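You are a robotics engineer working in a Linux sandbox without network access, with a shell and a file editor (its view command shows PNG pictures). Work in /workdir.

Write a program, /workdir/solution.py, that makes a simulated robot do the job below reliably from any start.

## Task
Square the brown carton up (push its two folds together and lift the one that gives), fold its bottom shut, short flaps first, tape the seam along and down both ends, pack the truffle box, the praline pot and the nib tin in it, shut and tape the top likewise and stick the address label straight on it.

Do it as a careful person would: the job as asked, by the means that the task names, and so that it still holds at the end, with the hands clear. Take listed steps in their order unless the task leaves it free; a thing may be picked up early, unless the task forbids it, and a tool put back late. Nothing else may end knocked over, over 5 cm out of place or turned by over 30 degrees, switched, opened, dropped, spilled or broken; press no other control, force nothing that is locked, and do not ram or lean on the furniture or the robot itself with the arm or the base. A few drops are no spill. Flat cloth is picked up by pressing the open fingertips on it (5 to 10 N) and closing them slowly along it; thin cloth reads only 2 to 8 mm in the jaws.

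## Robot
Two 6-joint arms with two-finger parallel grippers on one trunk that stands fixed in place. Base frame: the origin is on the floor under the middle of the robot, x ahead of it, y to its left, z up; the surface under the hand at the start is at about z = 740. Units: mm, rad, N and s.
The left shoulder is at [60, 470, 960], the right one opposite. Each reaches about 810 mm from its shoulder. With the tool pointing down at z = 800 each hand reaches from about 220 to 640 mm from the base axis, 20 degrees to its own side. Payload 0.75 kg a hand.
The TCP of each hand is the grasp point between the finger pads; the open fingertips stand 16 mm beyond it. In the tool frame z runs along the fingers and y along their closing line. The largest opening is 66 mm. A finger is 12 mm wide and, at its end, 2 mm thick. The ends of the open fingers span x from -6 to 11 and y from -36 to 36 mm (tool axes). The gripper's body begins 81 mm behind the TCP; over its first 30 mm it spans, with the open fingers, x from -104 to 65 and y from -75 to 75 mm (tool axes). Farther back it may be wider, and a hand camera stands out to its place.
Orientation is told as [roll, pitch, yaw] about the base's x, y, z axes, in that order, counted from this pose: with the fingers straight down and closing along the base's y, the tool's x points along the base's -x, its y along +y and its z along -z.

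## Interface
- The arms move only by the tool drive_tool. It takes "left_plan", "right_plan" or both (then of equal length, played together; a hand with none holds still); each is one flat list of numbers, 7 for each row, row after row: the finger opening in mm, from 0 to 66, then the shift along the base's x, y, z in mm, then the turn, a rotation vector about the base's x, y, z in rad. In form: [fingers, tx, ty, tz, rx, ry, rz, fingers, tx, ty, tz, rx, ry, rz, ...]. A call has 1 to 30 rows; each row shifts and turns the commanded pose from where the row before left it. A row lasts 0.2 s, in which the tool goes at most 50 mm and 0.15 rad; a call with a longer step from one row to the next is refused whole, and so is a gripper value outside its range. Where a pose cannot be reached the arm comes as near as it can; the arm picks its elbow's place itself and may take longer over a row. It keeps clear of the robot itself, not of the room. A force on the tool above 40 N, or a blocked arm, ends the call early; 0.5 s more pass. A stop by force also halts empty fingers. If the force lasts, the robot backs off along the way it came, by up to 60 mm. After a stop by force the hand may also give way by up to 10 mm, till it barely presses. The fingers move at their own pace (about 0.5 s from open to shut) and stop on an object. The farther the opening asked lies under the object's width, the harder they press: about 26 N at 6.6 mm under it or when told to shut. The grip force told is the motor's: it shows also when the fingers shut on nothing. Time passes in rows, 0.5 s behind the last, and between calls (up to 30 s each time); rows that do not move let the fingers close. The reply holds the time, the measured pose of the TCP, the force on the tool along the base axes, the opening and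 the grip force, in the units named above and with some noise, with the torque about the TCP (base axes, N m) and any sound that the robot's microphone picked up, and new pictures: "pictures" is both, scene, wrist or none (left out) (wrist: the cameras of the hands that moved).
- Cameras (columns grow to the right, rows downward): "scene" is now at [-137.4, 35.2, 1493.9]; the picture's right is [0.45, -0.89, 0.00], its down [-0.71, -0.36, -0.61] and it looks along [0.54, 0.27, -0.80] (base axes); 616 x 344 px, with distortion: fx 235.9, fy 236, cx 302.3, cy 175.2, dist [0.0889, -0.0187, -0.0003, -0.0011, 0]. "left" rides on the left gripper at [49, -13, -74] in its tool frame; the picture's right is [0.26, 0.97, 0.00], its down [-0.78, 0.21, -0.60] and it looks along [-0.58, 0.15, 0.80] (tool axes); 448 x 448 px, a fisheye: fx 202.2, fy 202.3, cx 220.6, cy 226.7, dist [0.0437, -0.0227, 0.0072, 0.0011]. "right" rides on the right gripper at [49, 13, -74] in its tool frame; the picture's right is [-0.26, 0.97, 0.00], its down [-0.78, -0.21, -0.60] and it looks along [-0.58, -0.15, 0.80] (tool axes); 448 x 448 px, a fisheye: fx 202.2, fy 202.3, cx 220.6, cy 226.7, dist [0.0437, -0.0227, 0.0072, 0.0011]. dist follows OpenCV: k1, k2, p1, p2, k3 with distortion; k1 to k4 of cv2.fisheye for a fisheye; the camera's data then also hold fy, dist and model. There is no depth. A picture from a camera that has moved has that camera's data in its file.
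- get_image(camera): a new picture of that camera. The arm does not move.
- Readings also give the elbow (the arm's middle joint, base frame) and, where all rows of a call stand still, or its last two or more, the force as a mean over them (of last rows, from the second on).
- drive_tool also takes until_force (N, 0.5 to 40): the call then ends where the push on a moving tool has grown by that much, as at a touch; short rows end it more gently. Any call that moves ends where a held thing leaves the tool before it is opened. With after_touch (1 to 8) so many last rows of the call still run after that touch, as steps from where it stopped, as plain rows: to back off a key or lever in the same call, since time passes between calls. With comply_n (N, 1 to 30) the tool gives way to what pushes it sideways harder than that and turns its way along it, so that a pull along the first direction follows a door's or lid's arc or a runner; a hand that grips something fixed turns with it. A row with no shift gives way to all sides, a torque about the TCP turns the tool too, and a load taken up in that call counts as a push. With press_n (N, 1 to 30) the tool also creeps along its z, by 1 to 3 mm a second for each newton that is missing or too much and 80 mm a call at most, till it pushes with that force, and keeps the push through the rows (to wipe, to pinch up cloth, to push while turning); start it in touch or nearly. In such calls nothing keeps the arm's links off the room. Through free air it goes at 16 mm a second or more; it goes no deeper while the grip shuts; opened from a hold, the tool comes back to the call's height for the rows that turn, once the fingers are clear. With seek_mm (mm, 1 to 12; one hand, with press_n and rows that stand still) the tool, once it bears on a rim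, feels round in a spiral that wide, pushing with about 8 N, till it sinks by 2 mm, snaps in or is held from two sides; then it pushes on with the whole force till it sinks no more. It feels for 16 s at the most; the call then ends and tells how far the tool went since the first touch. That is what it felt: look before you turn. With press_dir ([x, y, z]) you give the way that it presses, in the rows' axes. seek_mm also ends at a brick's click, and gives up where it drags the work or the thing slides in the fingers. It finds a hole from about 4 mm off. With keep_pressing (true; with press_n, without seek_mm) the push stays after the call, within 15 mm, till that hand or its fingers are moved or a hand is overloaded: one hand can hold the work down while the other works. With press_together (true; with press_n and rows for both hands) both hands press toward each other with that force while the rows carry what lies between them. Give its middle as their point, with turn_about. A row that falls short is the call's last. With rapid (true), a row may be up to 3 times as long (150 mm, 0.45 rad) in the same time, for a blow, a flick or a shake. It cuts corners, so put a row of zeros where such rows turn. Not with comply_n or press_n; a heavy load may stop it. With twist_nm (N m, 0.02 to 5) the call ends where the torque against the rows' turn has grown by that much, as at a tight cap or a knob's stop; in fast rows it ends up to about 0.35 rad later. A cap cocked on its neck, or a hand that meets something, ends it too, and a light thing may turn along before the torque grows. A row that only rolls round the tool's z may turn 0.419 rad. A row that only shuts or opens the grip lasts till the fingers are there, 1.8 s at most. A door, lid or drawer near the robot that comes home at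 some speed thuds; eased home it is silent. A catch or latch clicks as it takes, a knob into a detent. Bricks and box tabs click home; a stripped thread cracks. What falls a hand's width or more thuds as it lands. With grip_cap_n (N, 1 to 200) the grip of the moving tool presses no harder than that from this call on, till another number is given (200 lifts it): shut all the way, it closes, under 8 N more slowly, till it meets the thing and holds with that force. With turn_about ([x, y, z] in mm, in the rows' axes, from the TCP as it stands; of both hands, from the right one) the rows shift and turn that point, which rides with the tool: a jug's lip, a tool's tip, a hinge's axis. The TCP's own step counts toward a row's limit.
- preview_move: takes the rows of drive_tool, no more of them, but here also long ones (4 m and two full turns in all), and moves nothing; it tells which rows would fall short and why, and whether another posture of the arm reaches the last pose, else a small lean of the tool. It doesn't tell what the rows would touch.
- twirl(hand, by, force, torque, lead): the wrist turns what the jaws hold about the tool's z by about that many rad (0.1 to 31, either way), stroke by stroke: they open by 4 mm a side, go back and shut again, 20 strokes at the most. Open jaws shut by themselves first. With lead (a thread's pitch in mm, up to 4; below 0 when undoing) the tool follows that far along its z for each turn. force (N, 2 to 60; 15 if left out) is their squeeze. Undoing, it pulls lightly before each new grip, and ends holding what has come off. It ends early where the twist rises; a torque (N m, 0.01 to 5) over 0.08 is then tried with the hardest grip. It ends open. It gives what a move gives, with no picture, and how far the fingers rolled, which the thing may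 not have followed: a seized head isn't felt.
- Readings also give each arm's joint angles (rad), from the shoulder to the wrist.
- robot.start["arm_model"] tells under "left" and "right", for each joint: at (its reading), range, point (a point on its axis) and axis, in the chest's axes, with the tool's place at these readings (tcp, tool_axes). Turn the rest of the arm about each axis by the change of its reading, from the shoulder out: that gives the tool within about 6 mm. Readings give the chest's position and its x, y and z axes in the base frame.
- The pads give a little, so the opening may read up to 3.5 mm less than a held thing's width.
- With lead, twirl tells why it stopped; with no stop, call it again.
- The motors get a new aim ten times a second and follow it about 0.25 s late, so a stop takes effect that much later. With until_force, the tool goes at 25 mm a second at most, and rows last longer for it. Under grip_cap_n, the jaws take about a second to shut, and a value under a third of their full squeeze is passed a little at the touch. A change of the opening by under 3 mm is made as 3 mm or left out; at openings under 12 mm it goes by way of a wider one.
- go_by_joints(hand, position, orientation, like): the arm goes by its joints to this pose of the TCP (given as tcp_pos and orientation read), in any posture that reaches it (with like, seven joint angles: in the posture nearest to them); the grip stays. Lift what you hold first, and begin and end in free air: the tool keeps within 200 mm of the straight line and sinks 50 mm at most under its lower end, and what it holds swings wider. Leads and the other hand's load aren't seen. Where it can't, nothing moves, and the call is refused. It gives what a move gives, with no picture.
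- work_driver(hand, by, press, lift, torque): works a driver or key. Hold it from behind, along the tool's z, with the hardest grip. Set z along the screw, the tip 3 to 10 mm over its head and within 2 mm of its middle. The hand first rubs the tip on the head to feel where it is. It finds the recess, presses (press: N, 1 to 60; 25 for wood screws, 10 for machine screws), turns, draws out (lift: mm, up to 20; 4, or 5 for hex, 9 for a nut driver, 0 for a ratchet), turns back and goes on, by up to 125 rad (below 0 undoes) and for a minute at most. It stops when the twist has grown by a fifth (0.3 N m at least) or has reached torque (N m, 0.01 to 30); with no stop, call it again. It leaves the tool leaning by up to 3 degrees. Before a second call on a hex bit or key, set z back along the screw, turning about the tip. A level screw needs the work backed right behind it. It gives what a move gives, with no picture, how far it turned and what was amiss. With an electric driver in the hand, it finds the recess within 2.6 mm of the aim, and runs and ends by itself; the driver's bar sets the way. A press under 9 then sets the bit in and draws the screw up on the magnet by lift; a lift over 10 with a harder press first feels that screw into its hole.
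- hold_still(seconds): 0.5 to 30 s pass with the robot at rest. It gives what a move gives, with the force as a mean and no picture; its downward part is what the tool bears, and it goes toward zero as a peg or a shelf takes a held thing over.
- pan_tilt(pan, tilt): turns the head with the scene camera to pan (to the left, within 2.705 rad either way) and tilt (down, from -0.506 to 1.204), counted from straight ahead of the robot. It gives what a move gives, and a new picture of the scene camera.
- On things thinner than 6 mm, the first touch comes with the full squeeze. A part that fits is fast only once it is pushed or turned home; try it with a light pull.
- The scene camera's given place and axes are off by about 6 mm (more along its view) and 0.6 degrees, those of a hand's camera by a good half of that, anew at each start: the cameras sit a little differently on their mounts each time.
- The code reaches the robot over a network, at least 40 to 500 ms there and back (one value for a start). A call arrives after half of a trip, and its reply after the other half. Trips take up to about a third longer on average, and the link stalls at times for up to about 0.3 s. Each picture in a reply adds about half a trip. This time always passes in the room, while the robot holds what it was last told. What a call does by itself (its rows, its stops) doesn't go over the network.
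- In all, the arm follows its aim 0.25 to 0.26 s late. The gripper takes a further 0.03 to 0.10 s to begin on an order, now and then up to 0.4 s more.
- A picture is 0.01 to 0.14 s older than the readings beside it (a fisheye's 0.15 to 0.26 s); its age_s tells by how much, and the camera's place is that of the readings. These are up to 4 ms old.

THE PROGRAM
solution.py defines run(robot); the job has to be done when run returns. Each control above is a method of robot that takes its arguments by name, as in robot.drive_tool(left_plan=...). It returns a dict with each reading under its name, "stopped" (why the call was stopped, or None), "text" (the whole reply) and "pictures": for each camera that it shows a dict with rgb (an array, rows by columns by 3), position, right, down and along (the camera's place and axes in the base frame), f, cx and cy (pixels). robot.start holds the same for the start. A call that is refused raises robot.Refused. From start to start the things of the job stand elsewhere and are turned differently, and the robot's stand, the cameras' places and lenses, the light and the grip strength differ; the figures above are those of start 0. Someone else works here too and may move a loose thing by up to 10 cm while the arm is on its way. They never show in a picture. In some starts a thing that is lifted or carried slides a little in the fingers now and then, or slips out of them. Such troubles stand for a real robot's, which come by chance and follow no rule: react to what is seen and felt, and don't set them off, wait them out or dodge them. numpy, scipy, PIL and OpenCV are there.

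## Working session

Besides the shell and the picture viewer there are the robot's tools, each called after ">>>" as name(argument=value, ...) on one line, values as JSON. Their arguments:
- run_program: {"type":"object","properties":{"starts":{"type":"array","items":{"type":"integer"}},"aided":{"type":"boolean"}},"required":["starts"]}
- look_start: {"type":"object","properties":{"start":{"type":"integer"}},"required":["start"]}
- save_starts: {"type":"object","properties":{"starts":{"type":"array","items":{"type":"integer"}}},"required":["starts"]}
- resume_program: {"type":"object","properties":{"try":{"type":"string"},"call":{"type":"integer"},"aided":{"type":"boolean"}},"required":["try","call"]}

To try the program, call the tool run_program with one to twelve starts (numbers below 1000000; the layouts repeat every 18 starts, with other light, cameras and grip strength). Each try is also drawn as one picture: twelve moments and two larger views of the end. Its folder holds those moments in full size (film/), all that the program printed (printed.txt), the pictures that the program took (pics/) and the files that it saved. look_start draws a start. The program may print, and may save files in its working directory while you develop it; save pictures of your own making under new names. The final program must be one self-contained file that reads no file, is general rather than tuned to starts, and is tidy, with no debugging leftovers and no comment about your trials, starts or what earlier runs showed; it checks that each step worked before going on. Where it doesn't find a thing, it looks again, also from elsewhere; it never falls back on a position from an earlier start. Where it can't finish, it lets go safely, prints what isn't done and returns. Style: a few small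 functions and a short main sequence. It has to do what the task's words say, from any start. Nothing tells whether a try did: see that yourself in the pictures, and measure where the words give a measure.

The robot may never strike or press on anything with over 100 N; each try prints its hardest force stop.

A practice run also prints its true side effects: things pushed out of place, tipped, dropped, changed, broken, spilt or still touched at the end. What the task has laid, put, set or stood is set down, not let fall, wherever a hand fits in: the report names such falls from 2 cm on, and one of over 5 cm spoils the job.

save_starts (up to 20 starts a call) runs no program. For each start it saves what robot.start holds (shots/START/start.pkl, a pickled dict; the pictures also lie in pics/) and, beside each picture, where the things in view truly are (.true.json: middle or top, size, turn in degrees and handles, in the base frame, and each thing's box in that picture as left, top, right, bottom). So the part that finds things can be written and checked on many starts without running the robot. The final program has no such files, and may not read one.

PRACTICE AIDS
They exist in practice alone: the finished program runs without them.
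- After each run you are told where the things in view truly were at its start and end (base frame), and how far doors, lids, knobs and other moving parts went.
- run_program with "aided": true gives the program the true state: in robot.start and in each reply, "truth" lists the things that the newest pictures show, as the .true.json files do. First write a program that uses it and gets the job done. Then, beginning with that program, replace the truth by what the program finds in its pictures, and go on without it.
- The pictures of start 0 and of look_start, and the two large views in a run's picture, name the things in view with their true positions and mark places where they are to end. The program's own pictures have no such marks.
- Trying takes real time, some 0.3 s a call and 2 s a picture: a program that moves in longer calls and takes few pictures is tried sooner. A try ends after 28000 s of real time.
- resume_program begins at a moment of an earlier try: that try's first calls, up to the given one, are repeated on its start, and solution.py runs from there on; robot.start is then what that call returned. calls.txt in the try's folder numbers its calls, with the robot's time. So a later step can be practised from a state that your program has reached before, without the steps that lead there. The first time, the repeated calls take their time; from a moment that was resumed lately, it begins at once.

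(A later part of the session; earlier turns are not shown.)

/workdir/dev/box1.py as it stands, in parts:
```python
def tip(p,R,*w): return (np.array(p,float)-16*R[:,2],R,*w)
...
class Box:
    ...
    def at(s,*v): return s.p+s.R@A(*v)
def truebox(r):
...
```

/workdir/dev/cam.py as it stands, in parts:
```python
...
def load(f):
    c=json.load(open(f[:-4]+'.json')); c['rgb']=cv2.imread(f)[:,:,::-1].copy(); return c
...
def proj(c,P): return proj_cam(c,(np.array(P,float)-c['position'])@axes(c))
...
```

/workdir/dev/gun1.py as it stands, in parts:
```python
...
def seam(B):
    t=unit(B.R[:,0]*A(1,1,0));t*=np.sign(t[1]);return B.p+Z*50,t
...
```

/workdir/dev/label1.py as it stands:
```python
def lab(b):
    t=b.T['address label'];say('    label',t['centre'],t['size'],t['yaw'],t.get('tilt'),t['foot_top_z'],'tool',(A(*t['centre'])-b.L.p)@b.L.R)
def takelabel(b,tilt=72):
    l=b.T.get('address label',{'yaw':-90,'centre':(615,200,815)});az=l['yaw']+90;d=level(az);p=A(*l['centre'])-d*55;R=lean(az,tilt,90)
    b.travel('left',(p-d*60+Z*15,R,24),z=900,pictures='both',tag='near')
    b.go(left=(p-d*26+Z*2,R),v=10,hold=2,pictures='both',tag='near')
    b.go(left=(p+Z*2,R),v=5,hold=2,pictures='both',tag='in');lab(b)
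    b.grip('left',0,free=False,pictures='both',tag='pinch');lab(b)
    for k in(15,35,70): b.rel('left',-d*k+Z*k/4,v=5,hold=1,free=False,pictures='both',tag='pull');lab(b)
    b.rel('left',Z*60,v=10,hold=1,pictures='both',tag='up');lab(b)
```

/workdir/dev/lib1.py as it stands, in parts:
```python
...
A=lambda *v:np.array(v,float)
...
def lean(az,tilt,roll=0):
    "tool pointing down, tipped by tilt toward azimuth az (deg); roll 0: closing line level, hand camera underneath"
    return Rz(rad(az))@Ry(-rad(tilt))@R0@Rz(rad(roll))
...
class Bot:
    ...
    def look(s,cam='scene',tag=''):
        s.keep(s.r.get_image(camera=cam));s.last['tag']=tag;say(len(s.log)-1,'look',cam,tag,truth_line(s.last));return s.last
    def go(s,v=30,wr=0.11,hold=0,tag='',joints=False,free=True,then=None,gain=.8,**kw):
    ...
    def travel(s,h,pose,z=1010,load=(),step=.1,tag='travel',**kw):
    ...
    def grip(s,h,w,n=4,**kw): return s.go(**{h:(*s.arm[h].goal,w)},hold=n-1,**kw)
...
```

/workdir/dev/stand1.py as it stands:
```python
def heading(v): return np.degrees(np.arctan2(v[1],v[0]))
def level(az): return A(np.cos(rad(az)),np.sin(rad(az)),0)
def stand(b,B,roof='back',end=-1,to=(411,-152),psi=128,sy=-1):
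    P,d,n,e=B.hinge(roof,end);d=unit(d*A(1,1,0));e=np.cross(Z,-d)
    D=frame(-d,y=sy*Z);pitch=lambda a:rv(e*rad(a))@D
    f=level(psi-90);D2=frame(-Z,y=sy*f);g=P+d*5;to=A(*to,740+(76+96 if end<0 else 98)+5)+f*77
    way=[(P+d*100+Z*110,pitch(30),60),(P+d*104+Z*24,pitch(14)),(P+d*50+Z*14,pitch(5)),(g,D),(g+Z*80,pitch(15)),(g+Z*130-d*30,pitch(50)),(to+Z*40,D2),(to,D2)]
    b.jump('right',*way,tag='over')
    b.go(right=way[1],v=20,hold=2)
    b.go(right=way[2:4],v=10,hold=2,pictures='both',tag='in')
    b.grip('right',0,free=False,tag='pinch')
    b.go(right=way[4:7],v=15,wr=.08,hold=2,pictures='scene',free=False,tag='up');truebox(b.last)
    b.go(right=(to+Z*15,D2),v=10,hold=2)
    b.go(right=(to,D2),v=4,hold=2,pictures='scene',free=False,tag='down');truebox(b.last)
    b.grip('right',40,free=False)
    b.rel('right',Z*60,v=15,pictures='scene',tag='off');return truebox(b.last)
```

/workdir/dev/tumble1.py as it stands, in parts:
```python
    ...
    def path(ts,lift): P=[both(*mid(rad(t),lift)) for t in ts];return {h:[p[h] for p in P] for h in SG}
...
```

>>> resume_program(try="061_start0", call=427, aided=true)

```text
start 0: the program ran to its end; ended at 1033 s after 15 calls; force stops 0; side effects: order label is still touched; picture: runs/062_start0/film.png
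truly, at the start (base frame, mm): truffle box middle [578.0, 88.0, 757.0], turned 3.0 degrees; brown carton inside top [438.0, -55.0, 818.0], turned -90.0 degrees; praline pot middle [405.0, 134.0, 773.0], turned 6.0 degrees; nib tin middle [380.0, 346.0, 776.0], turned 5.0 degrees; address label middle [615.0, 200.0, 815.0], turned -90.0 degrees; brown carton left bottom flap middle [398.0, -20.0, 748.0], turned to 0.0 degrees (shut 90.0, open 0.0); brown carton front bottom flap middle [394.0, -55.0, 742.0], turned to 0.0 degrees (shut 90.0, open 0.0); brown carton back bottom flap middle [394.0, -205.0, 751.0], turned to 0.0 degrees (shut 90.0, open 0.0); brown carton left wall middle [480.0, -20.0, 748.0], turned to 2.0 degrees (shut 90.0, open 0.0); brown carton back wall middle [480.0, -205.0, 751.0], turned to 178.0 degrees (shut 90.0, open 0.0); brown carton left top flap middle [562.0, -20.0, 748.0], turned to 0.0 degrees (shut 90.0, open 0.0); brown carton front top flap middle [566.0, -55.0, 742.0], turned to 0.0 degrees (shut 90.0, open 0.0)
truly, at the end (base frame, mm): brown carton middle [451.0, -111.0, 790.0], turned -54.0 degrees; address label middle [381.0, -153.0, 902.0], turned -144.0 degrees; brown carton left top flap middle [347.0, -96.0, 834.0], turned to 89.9 degrees (shut 90.0, open 0.0); brown carton front top flap middle [420.0, -133.0, 838.0], turned to 90.3 degrees (shut 90.0, open 0.0); brown carton back top flap middle [358.0, -179.0, 838.0], turned to 90.2 degrees (shut 90.0, open 0.0); brown carton left wall middle [324.0, -65.0, 790.0], turned to 89.5 degrees (shut 90.0, open 0.0); brown carton right top flap middle [432.0, -216.0, 834.0], turned to 90.0 degrees (shut 90.0, open 0.0); brown carton right wall middle [454.0, -247.0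, 790.0], turned to 89.5 degrees (shut 90.0, open 0.0); brown carton back wall middle [327.0, -201.0, 790.0], turned to 90.5 degrees (shut 90.0, open 0.0); brown carton right bottom flap middle [432.0, -216.0, 745.0], turned to 89.7 degrees (shut 90.0, open 0.0); red tape gun middle [509.0, -464.0, 769.0], turned 9.0 degrees; leaflet middle [889.0, -160.0, 873.0], turned -90.0 degrees; label feeder middle [641.0, 200.0, 777.0], turned -90.0 degrees
truly, parts that move: brown carton left bottom flap turns from 90 (shut) to 0 (open) degrees: 0 at the start, 0 to 0 on the way, 0 at the end; brown carton front bottom flap turns from 90 (shut) to 0 (open) degrees: 0 at the start, 0 to 0 on the way, 0 at the end; brown carton back bottom flap turns from 90 (shut) to 0 (open) degrees: 0 at the start, 0 to 0 on the way, 0 at the end; brown carton left wall turns from 90 (shut) to 0 (open) degrees: 2 at the start, 2 to 89.5 on the way, 89.5 at the end; brown carton back wall turns from 90 (shut) to 0 (open) degrees: 178 at the start, 90.5 to 178 on the way, 90.5 at the end; brown carton left top flap turns from 90 (shut) to 0 (open) degrees: 0 at the start, 0 to 90 on the way, 89.9 at the end; brown carton front top flap turns from 90 (shut) to 0 (open) degrees: 0 at the start, 0 to 90.3 on the way, 90.3 at the end; brown carton right top flap turns from 90 (shut) to 0 (open) degrees: 87.5 at the start, 87.5 to 90 on the way, 90 at the end
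```

```bash
cd /workdir && cat runs/062_start0/log.txt | cut -c1-150 | sed -E 's/\|.*//' | tail -32; tail -1 runs/062_start0/calls.txt; S=400 N=3 python3 dev/show.py - left,right 5 6 8 10 14 15
```

```text
   >> taken
1 look scene  btf=90 ftf=90 ltf=90 lw=90 rtf=90
    box [ 389. -156.  790.] a [-0.58  0.81  0.  ] c [0. 0. 1.] th 90 n8 e0.9
3 near t1008  L [499 203 817] e[ -0.6   3.4 -13.2] 1.4d F[-5  3  4] w23.7 
4 near t1009  L [535 199 817] e[ 0.9 -1.2  0.4] 0.3d F[-5  4  3] w23.7 
5 in t1012  L [560 199 816] e[ 0.1 -1.  -0.7] 0.4d F[-4  2  3] w23.7 
    label [615.0, 200.0, 815.0] [76.0, 114.0, 0.0] -90.0 0 [814.0, 816.0] tool [ 1.22 16.01 52.51]
6 pinch t1013  L [561 198 819] e[ 1.2 -1.6  2.3] 0.7d F[-11   6   8] w1.8 
    label [615.0, 200.0, 818.0] [76.0, 114.0, 0.0] -90.0 0 [815.0, 821.0] tool [ 1.69 14.78 51.79]
7 pull t1015  L [549 201 825] e[3.8 1.2 4. ] 0.7d F[ 8 -4 -5] w0.3 
    label [603.0, 202.0, 821.0] [76.0, 114.0, 0.0] -89.0 0 [815.0, 827.0] tool [ 0.6  12.58 52.87]
8 pull t1017  L [511 199 830] e[ 0.9 -0.7  0.6] 0.4d F[ 6 -5 -6] w0.3 
    label [565.0, 200.0, 824.0] [76.0, 114.0, 0.0] -89.0 7 [815.0, 832.0] tool [ 0.63 10.6  53.41]
9 pull t1021  L [442 200 848] e[1.8 0.1 1.1] 0.4d F[ 4 -5 -6] w0.3 
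    label [489.0, 200.0, 822.0] [76.0, 114.0, 0.0] -89.0 33 [795.0, 850.0] tool [ -0.12 -10.59  52.9 ]
10 up t1023  L [442 198 912] e[ 1.8 -1.7  4.8] 0.7d F[ 4 -4 -5] w0.3 
    label [489.0, 198.0, 886.0] [76.0, 114.0, 0.0] -90.0 32 [858.0, 914.0] tool [  0.09 -10.44  52.78]
12 travel t1026  R [ 519 -306  925] e[ 0.3 -0.3 -4.9] 0.6d F[ 8  0 -3] w65.8 
13  t1031  L [300 -32 950] e[-2.3  1.7 -0.4] 0.4d F[-3  6  2] w0.3 
14 over t1033  L [ 358 -111  929] e[ 0.8  0.6 -0.8] 0.3d F[-4  8  2] w0.3 
    label [381.0, -153.0, 902.0] [76.0, 114.0, 0.0] -144.0 33 [874.0, 930.0] tool [ -5.77 -11.32  53.91]
   >> taken
15 look right  btf=90 ftf=90 ltf=90 lw=90 rbf=90 rtf=90
442 1033.1 s get_image
```

View /tmp/m.png

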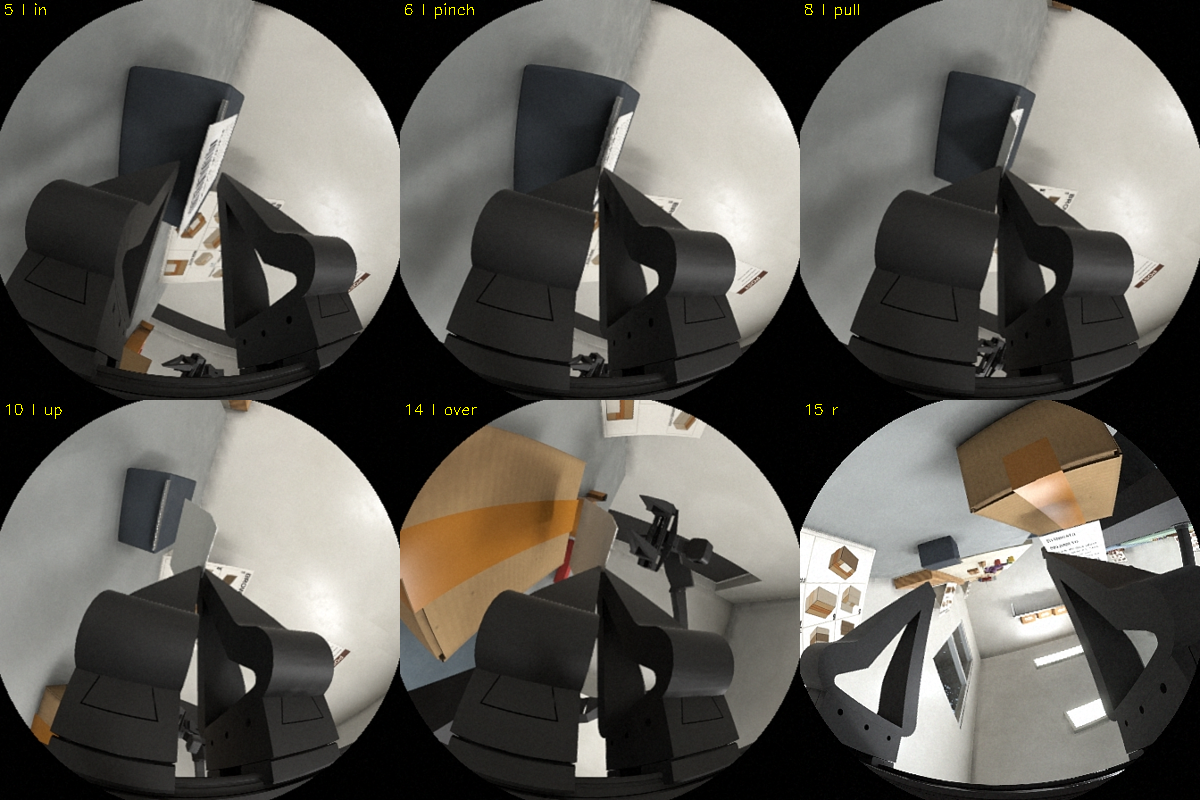

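```bash
cd /workdir
cat >> dev/label1.py <<'E'
def laylabel(b,B):
    c,t=seam(B);w=np.cross(Z,t);at=lambda s,z,k:(c+t*s+Z*z,lean(heading(-t),k,90))
    for s,z,k in((44,62,72),(46,48,72),(52,32,70),(55,20,66),(55,13,64)): b.go(left=at(s,z,k),v=5,hold=2,pictures='both',tag='lay');lab(b);b.look('right')
    R=lean(heading(t),10,0);on=lambda s,z,f=0:(*tip(c+t*s+Z*z,R,44),-Z*f)
    b.travel('right',on(-40,40),z=900)
    b.go(right=on(-40,6),v=8,hold=1);b.go(right=on(-40,0,6),v=3,hold=2,free=False,pictures='both',tag='press');lab(b)
    b.go(right=on(-5,0,6),v=5,hold=2,free=False,pictures='both',tag='rub');lab(b)
    b.grip('left',10,free=False,pictures='both',tag='open');lab(b)
    for s,z in((70,18),(100,30)): b.go(left=at(s,z,64),v=4,hold=1,free=False,pictures='both',tag='out');lab(b)
    b.go(left=at(160,80,64),v=15,hold=1,pictures='both',tag='out');lab(b)
    b.go(right=on(50,0,6),v=5,hold=2,free=False,pictures='both',tag='rub');lab(b)
    b.go(right=on(50,60),v=8,hold=2,free=False,pictures='both',tag='off');lab(b)
    b.travel('right',(A(700,-180,900),lean(0,55),66),z=900,pictures='wrist',tag='leaflet')
E
cat > dev/e34.py <<'E'
def main(b):
    B=truebox(b.look());b.L.w=0;laylabel(b,B)
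E
cat dev/box1.py dev/stand1.py dev/fold1.py dev/gun1.py dev/label1.py dev/e34.py | dev/mk.sh; Q=1 python3 dev/dry.py 062 -2 | tail -20 | cut -c1-150
```

```text
      q [ 1.15  0.71  1.53 -2.62  0.39  1.15] [-0.02  0.64  1.43  1.03  1.49 -2.08]
      q [ 1.15  0.73  1.54 -2.66  0.42  1.19] [-0.02  0.64  1.43  1.03  1.49 -2.08]
      q [ 1.16  0.74  1.56 -2.65  0.42  1.19] [-0.02  0.64  1.43  1.03  1.49 -2.08]
      q [ 1.16  0.75  1.55 -2.57  0.35  1.11] [-0.02  0.64  1.43  1.03  1.49 -2.08]
      q [ 1.15  0.76  1.53 -2.51  0.31  1.05] [-0.02  0.64  1.43  1.03  1.49 -2.08]
      q [ 1.15  0.76  1.53 -2.51  0.31  1.05] [ 0.59  0.41  1.56  0.19  1.18 -1.67]
      q [ 1.15  0.76  1.53 -2.51  0.31  1.05] [ 0.59  0.41  1.56  0.19  1.18 -1.67]
      q [ 1.15  0.76  1.53 -2.51  0.31  1.05] [ 0.59  0.46  1.61  0.2   1.09 -1.69]
      q [ 1.15  0.76  1.53 -2.51  0.31  1.05] [ 0.59  0.47  1.61  0.2   1.07 -1.7 ]
      q [ 1.15  0.76  1.53 -2.51  0.31  1.05] [ 0.67  0.47  1.61  0.2   1.06 -1.62]
      q [ 1.15  0.76  1.53 -2.51  0.31  1.05] [ 0.67  0.47  1.61  0.2   1.06 -1.62]
      q [ 1.16  0.71  1.61 -2.54  0.34  1.09] [ 0.67  0.47  1.61  0.2   1.06 -1.62]
      q [ 1.17  0.61  1.75 -2.58  0.38  1.14] [ 0.67  0.47  1.61  0.2   1.06 -1.62]
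      q [ 1.21  0.36  2.   -2.49  0.39  1.08] [ 0.67  0.47  1.61  0.2   1.06 -1.62]
      q [ 1.21  0.36  2.   -2.49  0.39  1.08] [ 0.79  0.49  1.58  0.2   1.05 -1.5 ]
      q [ 1.21  0.36  2.   -2.49  0.39  1.08] [ 0.79  0.41  1.5   0.18  1.21 -1.46]
      q [ 1.21  0.36  2.   -2.49  0.39  1.08] [ 0.55  0.89  0.98 -0.89  0.58  1.14]
      q [ 1.21  0.36  2.   -2.49  0.39  1.08] [ 0.55  0.89  0.98 -0.89  0.58  1.14]
      q [ 1.21  0.36  2.   -2.49  0.39  1.08] [ 0.55  0.89  0.98 -0.89  0.58  1.14]
ok
```

```bash
cd /workdir && sed -i 's/R=lean(heading(t),10,0)/R=lean(heading(t),28,0)/' dev/label1.py && cat dev/box1.py dev/stand1.py dev/fold1.py dev/gun1.py dev/label1.py dev/e34.py | dev/mk.sh; python3 dev/dry.py 062 -2 | tail -3 | cut -c1-150
```

```text
ok
```

>>> resume_program(try="062_start0", call=442, aided=true)

```text
start 0: the program ran to its end; ended at 1074 s after 25 calls; force stops 0; side effects: none; picture: runs/063_start0/film.png
truly, at the start (base frame, mm): truffle box middle [578.0, 88.0, 757.0], turned 3.0 degrees; brown carton inside top [438.0, -55.0, 818.0], turned -90.0 degrees; praline pot middle [405.0, 134.0, 773.0], turned 6.0 degrees; nib tin middle [380.0, 346.0, 776.0], turned 5.0 degrees; address label middle [615.0, 200.0, 815.0], turned -90.0 degrees; brown carton left bottom flap middle [398.0, -20.0, 748.0], turned to 0.0 degrees (shut 90.0, open 0.0); brown carton front bottom flap middle [394.0, -55.0, 742.0], turned to 0.0 degrees (shut 90.0, open 0.0); brown carton back bottom flap middle [394.0, -205.0, 751.0], turned to 0.0 degrees (shut 90.0, open 0.0); brown carton left wall middle [480.0, -20.0, 748.0], turned to 2.0 degrees (shut 90.0, open 0.0); brown carton back wall middle [480.0, -205.0, 751.0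], turned to 178.0 degrees (shut 90.0, open 0.0); brown carton left top flap middle [562.0, -20.0, 748.0], turned to 0.0 degrees (shut 90.0, open 0.0); brown carton front top flap middle [566.0, -55.0, 742.0], turned to 0.0 degrees (shut 90.0, open 0.0)
truly, at the end (base frame, mm): brown carton middle [418.0, -64.0, 790.0], turned -56.0 degrees; address label middle [349.0, -109.0, 841.0], turned -146.0 degrees; brown carton left top flap middle [314.0, -45.0, 834.0], turned to 89.9 degrees (shut 90.0, open 0.0); brown carton left wall middle [292.0, -14.0, 790.0], turned to 89.5 degrees (shut 90.0, open 0.0); brown carton back top flap middle [323.0, -129.0, 838.0], turned to 90.2 degrees (shut 90.0, open 0.0); brown carton front top flap middle [386.0, -85.0, 838.0], turned to 90.2 degrees (shut 90.0, open 0.0); brown carton back wall middle [291.0, -150.0, 790.0], turned to 90.5 degrees (shut 90.0, open 0.0); leaflet middle [889.0, -160.0, 873.0], turned -90.0 degrees; red tape gun middle [509.0, -464.0, 769.0], turned 9.0 degrees; label feeder middle [641.0, 200.0, 777.0], turned -90.0 degrees
truly, parts that move: brown carton left bottom flap turns from 90 (shut) to 0 (open) degrees: 0 at the start, 0 to 89.7 on the way, 89.7 at the end; brown carton front bottom flap turns from 90 (shut) to 0 (open) degrees: 0 at the start, 0 to 0 on the way, 0 at the end; brown carton back bottom flap turns from 90 (shut) to 0 (open) degrees: 0 at the start, 0 to 0 on the way, 0 at the end; brown carton left wall turns from 90 (shut) to 0 (open) degrees: 2 at the start, 2 to 89.5 on the way, 89.5 at the end; brown carton back wall turns from 90 (shut) to 0 (open) degrees: 178 at the start, 90.5 to 178 on the way, 90.5 at the end; brown carton left top flap turns from 90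 (shut) to 0 (open) degrees: 0 at the start, 0 to 89.9 on the way, 89.9 at the end; brown carton front top flap turns from 90 (shut) to 0 (open) degrees: 0 at the start, 0 to 90.3 on the way, 90.2 at the end; brown carton right wall turns from 90 (shut) to 0 (open) degrees: 89.5 at the start, 89.5 to 89.5 on the way, 89.5 at the end
```

```bash
cd /workdir && cat runs/063_start0/log.txt | grep -v 'look right\|taken' | cut -c1-130 | sed -E 's/\|.*//' | tail -40; S=400 N=3 python3 dev/show.py - right 5 11 16 19 23 25
```

```text
1 look scene  btf=90 ftf=90 ltf=90 lw=90 rbf=90 rtf=90
    box [ 389. -156.  790.] a [-0.58  0.81  0.  ] c [ 0. -0.  1.] th 90 n9 e0.9
2 lay t1035  L [ 364 -122  895] e[ 0.8 -1.4 -6.7] 0.7d F[-3  7  3] w0.3 
    label [388.0, -164.0, 868.0] [76.0, 114.0, 0.0] -144.0 33 [840.0, 896.0] tool [ -5.38 -10.36  54.57]
4 lay t1037  L [ 364 -119  889] e[ 1.6 -0.8  1.1] 0.3d F[ 0 -2  3] w0.3 
    label [389.0, -163.0, 865.0] [76.0, 114.0, 0.0] -144.0 29 [840.0, 890.0] tool [-5.05 -7.3  55.17]
6 lay t1039  L [ 361 -114  871] e[ 1.8 -0.3 -0.9] 0.4d F[ 0 -1  2] w0.3 
    label [387.0, -161.0, 856.0] [76.0, 114.0, 0.0] -144.0 17 [840.0, 872.0] tool [-6.16  4.42 55.5 ]
8 lay t1041  L [ 356 -110  857] e[-0.6  1.2 -2.7] 0.5d F[-2  5  0] w0.3 
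    label [383.0, -157.0, 849.0] [76.0, 114.0, 0.0] -144.0 1 [840.0, 858.0] tool [-5.63 14.72 52.31]
10 lay t1042  L [ 357 -112  856] e[ 0.1 -0.3  3.1] 0.5d F[-5  8  5] w0.3 
    label [384.0, -159.0, 848.0] [76.0, 114.0, 0.0] -144.0 0 [840.0, 857.0] tool [-5.76 16.04 52.46]
13 travel t1046  R [ 417 -196  899] e[ 0.4 -1.3  4.5] 0.6d F[1 0 2] w43.7 
14  t1048  R [ 416 -194  861] e[-0.8  1.1  1.3] 0.3d F[1 0 3] w43.7 
15 press t1049  R [ 416 -194  859] e[-0.7  0.7  4.6] 0.7d F[-1  0 20] w43.7 
    label [384.0, -159.0, 848.0] [76.0, 114.0, 0.0] -144.0 0 [840.0, 857.0] tool [-6.19 15.94 52.03]
16 rub t1051  R [ 412 -184  860] e[ 15.4 -17.4   5.6] 2.9d F[ 8 -3 10] w43.7 
    label [384.0, -159.0, 848.0] [76.0, 114.0, 0.0] -144.0 0 [840.0, 857.0] tool [-6.04 15.93 52.01]
17 open t1053  L [ 357 -111  853] e[ 0.2 -0.2  0.1] 0.2d F[-2  5  2] w10.4 
    label [383.0, -158.0, 844.0] [76.0, 114.0, 0.0] -144.0 0 [840.0, 849.0] tool [-6.25 15.   51.52]
18 out t1054  L [ 348 -100  854] e[-0.1 -0.6 -3.8] 0.7d F[ 5 -9 -5] w10.4 
    label [383.0, -157.0, 841.0] [76.0, 114.0, 0.0] -144.0 0 [840.0, 843.0] tool [-4.73 18.12 65.77]
19 out t1057  L [330 -76 867] e[-0.7 -1.1 -2.7] 0.7d F[ 3 -8 -5] w10.4 
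    label [383.0, -157.0, 841.0] [76.0, 114.0, 0.0] -144.0 0 [840.0, 842.0] tool [-4.16 19.62 98.47]
20 out t1059  L [296 -28 920] e[ 0.  -2.   0.2] 0.5d F[ 4 -6 -4] w10.4 
    label [383.0, -157.0, 841.0] [76.0, 114.0, 0.0] -144.0 0 [840.0, 842.0] tool [ -3.97  -2.85 174.71]
21 rub t1062  R [ 374 -130  860] e[ 9.4 -9.   5.8] 2.5d F[ 3 -2  9] w43.7 
    label [349.0, -109.0, 841.0] [76.0, 114.0, 0.0] -146.0 0 [840.0, 842.0] tool [ -4.6  -28.95 122.57]
22 off t1065  R [ 364 -122  915] e[-0.8 -0.2  0.7] 0.5d F[ 4  4 -2] w43.7 
    label [349.0, -109.0, 841.0] [76.0, 114.0, 0.0] -146.0 0 [840.0, 842.0] tool [ -4.55 -29.01 122.91]
25 leaflet t1074  R [ 701 -178  903] e[0.7 1.7 3.5] 0.8d F[-4 -3  2] w65.8 
```

View /tmp/m.png

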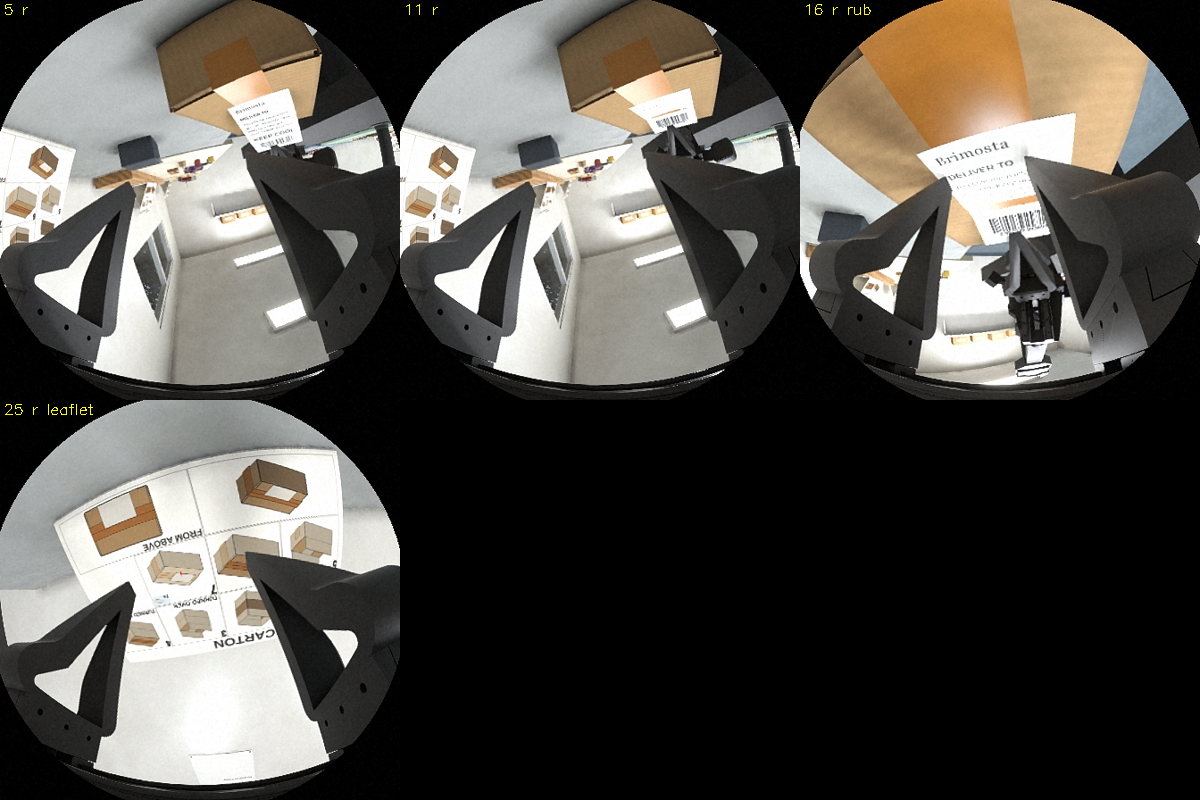

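```bash
cd /workdir
cat dev/cam.py; python3 - <<'E'
import sys,pickle,cv2,numpy as np;sys.path.insert(0,'/workdir/dev')
from cam import *
L=pickle.load(open('/workdir/runs/063_start0/log.pkl','rb'));c=L[25]['pictures']['right']
ys,zs=np.meshgrid(np.linspace(20,-340,1080),np.linspace(960,740,660));P=np.stack([889+(zs-873)*.25,ys,zs],-1)
u=proj(c,P.reshape(-1,3)).reshape(660,1080,2).astype(np.float32)
cv2.imwrite('/tmp/m.png',cv2.remap(c['rgb'][:,:,::-1].copy(),u[...,0],u[...,1],cv2.INTER_CUBIC))
E
```

```text
import numpy as np,cv2,json
def load(f):
    c=json.load(open(f[:-4]+'.json')); c['rgb']=cv2.imread(f)[:,:,::-1].copy(); return c
def axes(c): return np.c_[c['right'],c['down'],c['along']]
def proj_cam(c,P):
    d=np.array(c['dist'],float)
    if c['model']=='fisheye':
        r=np.hypot(P[...,0],P[...,1])+1e-9;t=np.arctan2(r,P[...,2]);t2=t*t
        k=t*(1+t2*(d[0]+t2*(d[1]+t2*(d[2]+t2*d[3]))))/r
        x,y=P[...,0]*k,P[...,1]*k
    else:
        a,b=P[...,0]/P[...,2],P[...,1]/P[...,2];r2=a*a+b*b;k=1+r2*(d[0]+r2*(d[1]+r2*d[4]))
        x=a*k+2*d[2]*a*b+d[3]*(r2+2*a*a);y=b*k+d[2]*(r2+2*b*b)+2*d[3]*a*b
    return np.stack([c['f']*x+c['cx'],c['fy']*y+c['cy']],-1)
def proj(c,P): return proj_cam(c,(np.array(P,float)-c['position'])@axes(c))
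def ray_cam(c,uv):
    uv=np.array(uv,float);d=np.array(c['dist'],float)
    x,y=(uv[...,0]-c['cx'])/c['f'],(uv[...,1]-c['cy'])/c['fy']
    if c['model']=='fisheye':
        r=np.hypot(x,y)+1e-9;t=r.copy()
        for _ in range(10): t2=t*t;t=r/(1+t2*(d[0]+t2*(d[1]+t2*(d[2]+t2*d[3]))))
        return np.stack([np.sin(t)*x/r,np.sin(t)*y/r,np.cos(t)],-1)
    a,b=x.copy(),y.copy()
    for _ in range(20):
        r2=a*a+b*b;k=1+r2*(d[0]+r2*(d[1]+r2*d[4]))
        a,b=(x-2*d[2]*a*b-d[3]*(r2+2*a*a))/k,(y-d[2]*(r2+2*b*b)-2*d[3]*a*b)/k
    v=np.stack([a,b,np.ones_like(a)],-1);return v/np.linalg.norm(v,axis=-1,keepdims=True)
def ray(c,uv): return ray_cam(c,uv)@axes(c).T
def onz(c,uv,z):
    v=ray(c,uv);p=np.array(c['position']);return p+v*((z-p[2])/v[...,2])[...,None]
def rect(c,o,u,v,W,H,s=1.):
    i,j=np.meshgrid((np.arange(int(W*s))/s-W/2),(np.arange(int(H*s))/s-H/2))
    m=proj(c,np.array(o,float)+i[...,None]*np.array(u,float)+j[...,None]*np.array(v,float)).astype(np.float32)
    return cv2.remap(c['rgb'],m[...,0],m[...,1],cv2.INTER_CUBIC)
```

View /tmp/m.png

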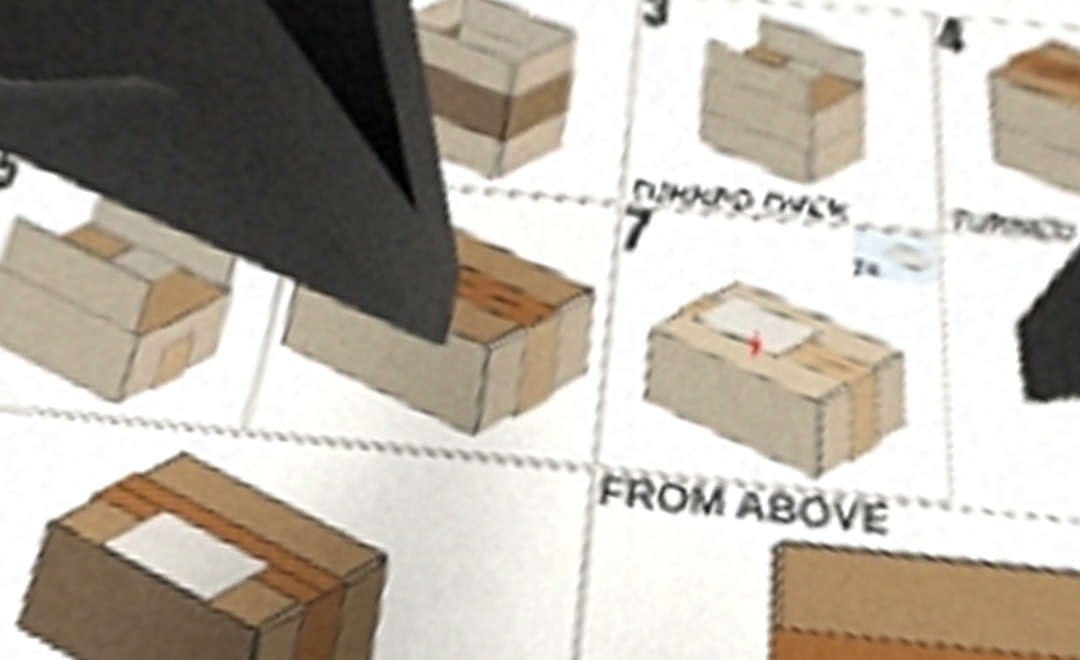

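```bash
cd /workdir
python3 - <<'E'
import cv2,numpy as np,glob
ims=[]
for s in range(18):
    im=cv2.imread(glob.glob('/workdir/shots/%d/pics/*scene.png'%s)[0])[70:300,230:616]
    im=cv2.resize(im,None,fx=.86,fy=.86,interpolation=cv2.INTER_AREA);cv2.putText(im,str(s),(3,14),0,.5,(0,0,255));ims.append(im)
ims+=[ims[0]*0]*2
cv2.imwrite('/tmp/m.png',np.vstack([np.hstack(ims[i:i+4]) for i in range(0,20,4)]))
E
cat dev/pnp0.py; cat dev/fit1.py; cat dev/open1.py
```

```text
import sys; sys.path.insert(0,'/workdir/dev')
from cam import *
from lib0 import *
from scipy.optimize import least_squares
from scipy.ndimage import map_coordinates as mc
def seg(a,b,n,kind,nrm):
    t=(np.arange(n)+.5)/n; P=np.outer(1-t,a)+np.outer(t,b)
    return [(p,kind,np.array(nrm,float)) for p in P]
zl=lambda y:752.5-(y+95)/150*5
M=[]
for x,xl,s in((357,360,-1),(603,600,1)):
    M+=seg([x,-102,753],[x,-308,753],20,0,[s,0,0])+seg([xl,-88,zl(-88)],[xl,48,zl(48)],14,0,[s,0,0])
    M+=seg([480+s*56,-95,752.5],[480+s*115,-95,752.5],8,1,[0,1,0])
    M+=seg([480+s*54,-313,753],[480+s*118,-313,753],7,0,[0,-1,0])+seg([480+s*54,53,zl(53)],[480+s*115,53,zl(53)],7,0,[0,1,0])
    M+=seg([480+s*48,-102,753],[480+s*48,-308,753],20,2,[1,0,0])
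M+=seg([438,-316,753],[522,-316,753],8,0,[0,-1,0])
MP=np.array([m[0] for m in M]);MK=np.array([m[1] for m in M]);MN=np.array([m[2] for m in M])
def moved(c,x):
    d=dict(c);R=rv(x[:3]);d['position']=np.array(c['position'])+x[3:]
    for k in('right','down','along'): d[k]=R@c[k]
    return d
def fit(c):
    im=c['rgb'].astype(np.float32);g=cv2.GaussianBlur(im,(0,0),.7);S=g.sum(2)+1
    a=(g[...,0]-g[...,2])/S;b=(g[...,0]-g[...,1])/S
    card=(a>.1)&(a<.26)&(b<.14)&(S>200)
    table=(a<.07)&(S>270)
    sc=cv2.GaussianBlur(card*1.-table*1.,(0,0),2)
    gx,gy=np.meshgrid(np.linspace(330,630,25),np.linspace(-345,85,36));G=np.c_[gx.ravel(),gy.ravel(),np.full(gx.size,752)]
    W=np.where((abs(G[:,0]-480)<123)&(abs(G[:,1]+130)<186),1,-2.)
    def score(x):
        u=proj(moved(c,x),G);return (mc(sc,[u[:,1],u[:,0]],order=1)*W).sum()
    rng=np.random.default_rng(0);x=np.zeros(6);sd=A(.08,.08,.06,8,8,8)
    for it in range(12):
        X=x+sd*rng.normal(size=(120,6));s=np.array([score(v)-((v[3:]/8)**2).sum() for v in X]);E=X[np.argsort(-s)[:15]];x=E.mean(0);sd=E.std(0)*1.2
    for rad in(8,5,3,2.5):
        d=moved(c,x);u=proj(d,MP);T=np.cross(MN,[0,0,1]);t=proj(d,MP+T)-u;n=np.c_[-t[:,1],t[:,0]];n/=np.linalg.norm(n,axis=1)[:,None]
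        n*=np.sign(((proj(d,MP+MN)-u)*n).sum(1))[:,None];t=np.c_[-n[:,1],n[:,0]]
        ss=np.arange(-rad-3,rad+3.01,.25);Q=u[:,None]+ss[None,:,None]*n[:,None]
        smp=lambda I:sum(mc(I,[Q[...,1]+k*t[:,1:2],Q[...,0]+k*t[:,0:1]],order=1) for k in(-2,-1,0,1,2))/5
        rb=smp(g[...,0]-g[...,2]);lum=smp(S);cd=smp(card*1.);tb=smp(table*1.)
        e0=rb[:,8:-16]-rb[:,16:-8];e1=(lum[:,4:-20]+lum[:,20:-4])/2-lum[:,12:-12]
        E=np.where(MK[:,None]==0,e0,e1);k=E.argmax(1);I=np.arange(len(k))
        ok=(cd[I,k]>.8)&np.where(MK==0,(tb[I,k+24]>.6)&(E[I,k]>15),(cd[I,k+24]>.8)&(E[I,k]>8))&(k>0)&(k<E.shape[1]-1)
        facing=((np.array(d['position'])-MP)*MN).sum(1)>0
        ok&=~((MK==0)&facing)|(rad>4)
        q=Q[I,k+12]
        f=lambda x:np.r_[((proj(moved(c,x),MP)-q)*n).sum(1)[ok],x[3:]/30]
        r=least_squares(f,x,loss='soft_l1',f_scale=.5,x_scale=[.01]*3+[3]*3);x=r.x
    cov=np.linalg.inv(r.jac.T@r.jac)
    return x,ok,q,n,np.median(abs(r.fun)),np.sqrt(np.diag(cov))*.5
if __name__=='__main__':
  for run in sys.argv[1:]:
    L=pickle.load(open(f'/workdir/runs/{run}/log.pkl','rb'));out=[]
    for r in L[1:]:
        for h,c in r['pictures'].items():
            if h=='scene': continue
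            x,ok,q,n,res,sd=fit(c);p,R=np.array(r[h+'_tcp_pos']),rpy(*r[h+'_orientation'])
            dR=rv(x[:3]);dp=np.array(c['position'])+x[3:]+dR@(p-c['position'])-p
            out.append(dict(h=h,q=qof(r,h),c={k:v for k,v in c.items() if k!='rgb'},x=x,P=MP[ok],uv=q[ok],n=n[ok],F=r[h+'_ft_force'],M=r[h+'_moment'],p=p,R=R,res=res,sd=sd,dp=dp))
            print(h,ok.sum(),'%.2f'%res,'rot',np.round(np.degrees(x[:3]),1),'tool',np.round(np.degrees(x[:3]@R),1),'dtcp',np.round(dp,1),'sd %.1f'%sd[3:].max(),np.round(qof(r,h),1))
    pickle.dump(out,open(f'/workdir/runs/{run}/pnp.pkl','wb'))
import sys; sys.path.insert(0,'/workdir/dev')
from cam import *
from lib0 import *
from servo1 import gbasis
np.set_printoptions(precision=2,suppress=True,linewidth=170)
def gn(f,x,sd,c=1.,it=8,w0=1.):
    x0=x.copy()
    for _ in range(it):
        r=f(x);J=np.array([(f(x+np.eye(len(x))[i]*sd[i]*1e-3)-r)/1e-3 for i in range(len(x))]).T
        w=w0/(1+(r/c)**2);H=J.T@(J*w[:,None])+np.eye(len(x));x=x-sd*np.linalg.solve(H,J.T@(w*r)+(x-x0)/sd)
    return x,f(x),sd*np.sqrt(np.diag(np.linalg.inv(H)))
def camof(d,x,g):
    h=d['h'];q=d['qq'];G=d['G']
    dq=x[:6]+A(0,G[1]@[g[0],g[1],g[2],0],G[2]@[0,g[3],g[4],0],G[3,2]*g[5],G[4,2]*g[6],G[5,3]*g[7])
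    p,R,_,_=fk(h,q+dq);c=dict(d['c'])
    Rc=d['R'].T@axes(c);pc=d['R'].T@(c['position']-d['p'])
    Rn=R@rv(x[6:9])@Rc;c['position']=p+R@(pc+x[9:12])
    c['right'],c['down'],c['along']=Rn.T
    return c
S=[]
for run in sys.argv[1:]:
  D=pickle.load(open(f'/workdir/runs/{run}/pnp.pkl','rb'))
  for d in D: d['qq']=ik(d['h'],d['p'],d['R'])[0];d['G']=gbasis(d['h'],d['qq'])
  for h in('right','left'): S.append([d for d in D if d['h']==h])
n=len(S)
def f(x):
    m=x[12*n+8:];out=[]
    for i,E in enumerate(S):
        for d in E:
            P=d['P'].copy();P[:,0]+=np.sign(P[:,0]-480)*np.where(abs(P[:,0]-480)>119,np.where(P[:,1]>-95,m[0],m[1]),0)+np.where(abs(abs(P[:,0]-480)-48)<.01,m[5]*np.sign(P[:,0]-480),0)
            P[:,1]+=np.where(P[:,1]==53,m[2],0)+np.where(P[:,1]==-313,m[3],0)+np.where(P[:,1]==-316,m[4],0)+np.where(P[:,1]==-95,m[6],0)
            out.append(((proj(camof(d,x[12*i:12*i+12],x[12*n:]),P)-d['uv'])*d['n']).sum(1))
    return np.concatenate(out)
sd=np.r_[np.tile([.04]*6+[.004]*3+[2]*3,n),[.02]*8,[1.5]*7]
x,r,e=gn(f,np.zeros(len(sd)),sd,c=1,it=7,w0=.3)
print('rms',r.std(),np.median(abs(r)))
for i in range(n): print(S[i][0]['h'],np.degrees(x[12*i:12*i+9]),x[12*i+9:12*i+12],list(np.round(x[12*i:12*i+6],4).tolist()))
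print('sd',np.degrees(e[:9]),e[9:12]);print('g mrad',x[12*n:12*n+8]*1000,e[12*n:12*n+8]*1000,'model',x[12*n+8:])
def flat(b):
    B=truebox(b.look());return B,B.at(*B.wall('front')[0])*A(1,1,0)+Z*744,unit(B.R[:,0]*A(1,1,0))
def opening(b,top=172):
    D=lean(0,0,0)
    b.go(right=(A(470,-180,830),D,66),left=(A(330,200,950),lean(-90,10,0),66),tag='over',joints=True)
    b.go(right=(A(470,-180,775),D),v=15,hold=2)
    b.go(right=(A(470,-180,764),D),v=4,hold=2,free=False)
    b.go(right=(A(395,-205,764),D),v=10,tag='drag',free=False,hold=2)
    b.go(right=(A(395,-205,850),D))
    B,c,u=flat(b);az=np.degrees(np.arctan2(u[1],u[0]))
    RL=lambda t:lean(az-180,t,0);RR=lean(az,26,0);lf=c+u*110;rf=c-u*260
    b.go(right=tip(rf-u*20+Z*80,RR),left=tip(lf+u*15+Z*100,RL(10)),tag='near',joints=True)
    b.go(right=tip(rf-u*17+Z*12,RR),left=tip(lf+u*13+Z*12,RL(10)),v=12,hold=2)
    b.go(right=tip(rf-u*17+Z*4,RR),left=tip(lf+u*10+Z*2,RL(10)),v=4,hold=2)
    b.go(left=tip(lf+u*10-Z*11,RL(10)),v=4,hold=2,free=False)
    b.go(right=tip(rf+u*22+Z*4,RR),v=5,hold=2,tag='squeeze',free=False)
    arc=lambda a:(Z*np.sin(rad(a))-u*np.cos(rad(a)))*150-u*220
    b.go(right=[tip(lf+arc(a)+u*(26-a/5)-Z*3,RR) for a in(8,16,25,40,55)],v=6,pictures='scene',tag='a55',free=False,hold=2)
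    for d,a,t in((0,58,12),(70,60,14),(110,75,32),(140,90,45),(150,102,52)):
        o=lf-u*d
        b.go(left=tip(o+u*4+Z*2,RL(t)),right=tip(o+arc(a)-Z*2,RR),v=6,pictures='scene',tag='a%d'%a,free=False,hold=2)
    B=truebox(b.last);o=B.at(*B.wall('front')[0])*A(1,1,0)+Z*744+u*110
    b.go(left=tip(o+u*45+Z*10,RL(50)),v=15,free=False)
    b.go(left=tip(o+u*120+Z*170,RL(30)),v=20,pictures='scene')
    b.go(left=(A(330,250,1000),lean(-60,20)),joints=True)
    b.go(right=[tip(o+arc(a)+Z*0,RR) for a in (115,125,135,139)],v=8,pictures='scene',tag='a135',free=False,hold=2);b.wait(8)
    b.go(right=[tip(o+arc(a)+Z*5,RR) for a in (130,115,100,85,75)],v=8,tag='back',free=False)
    b.rel('right',Z*40-u*40,pictures='scene',v=15);truebox(b.last)
```

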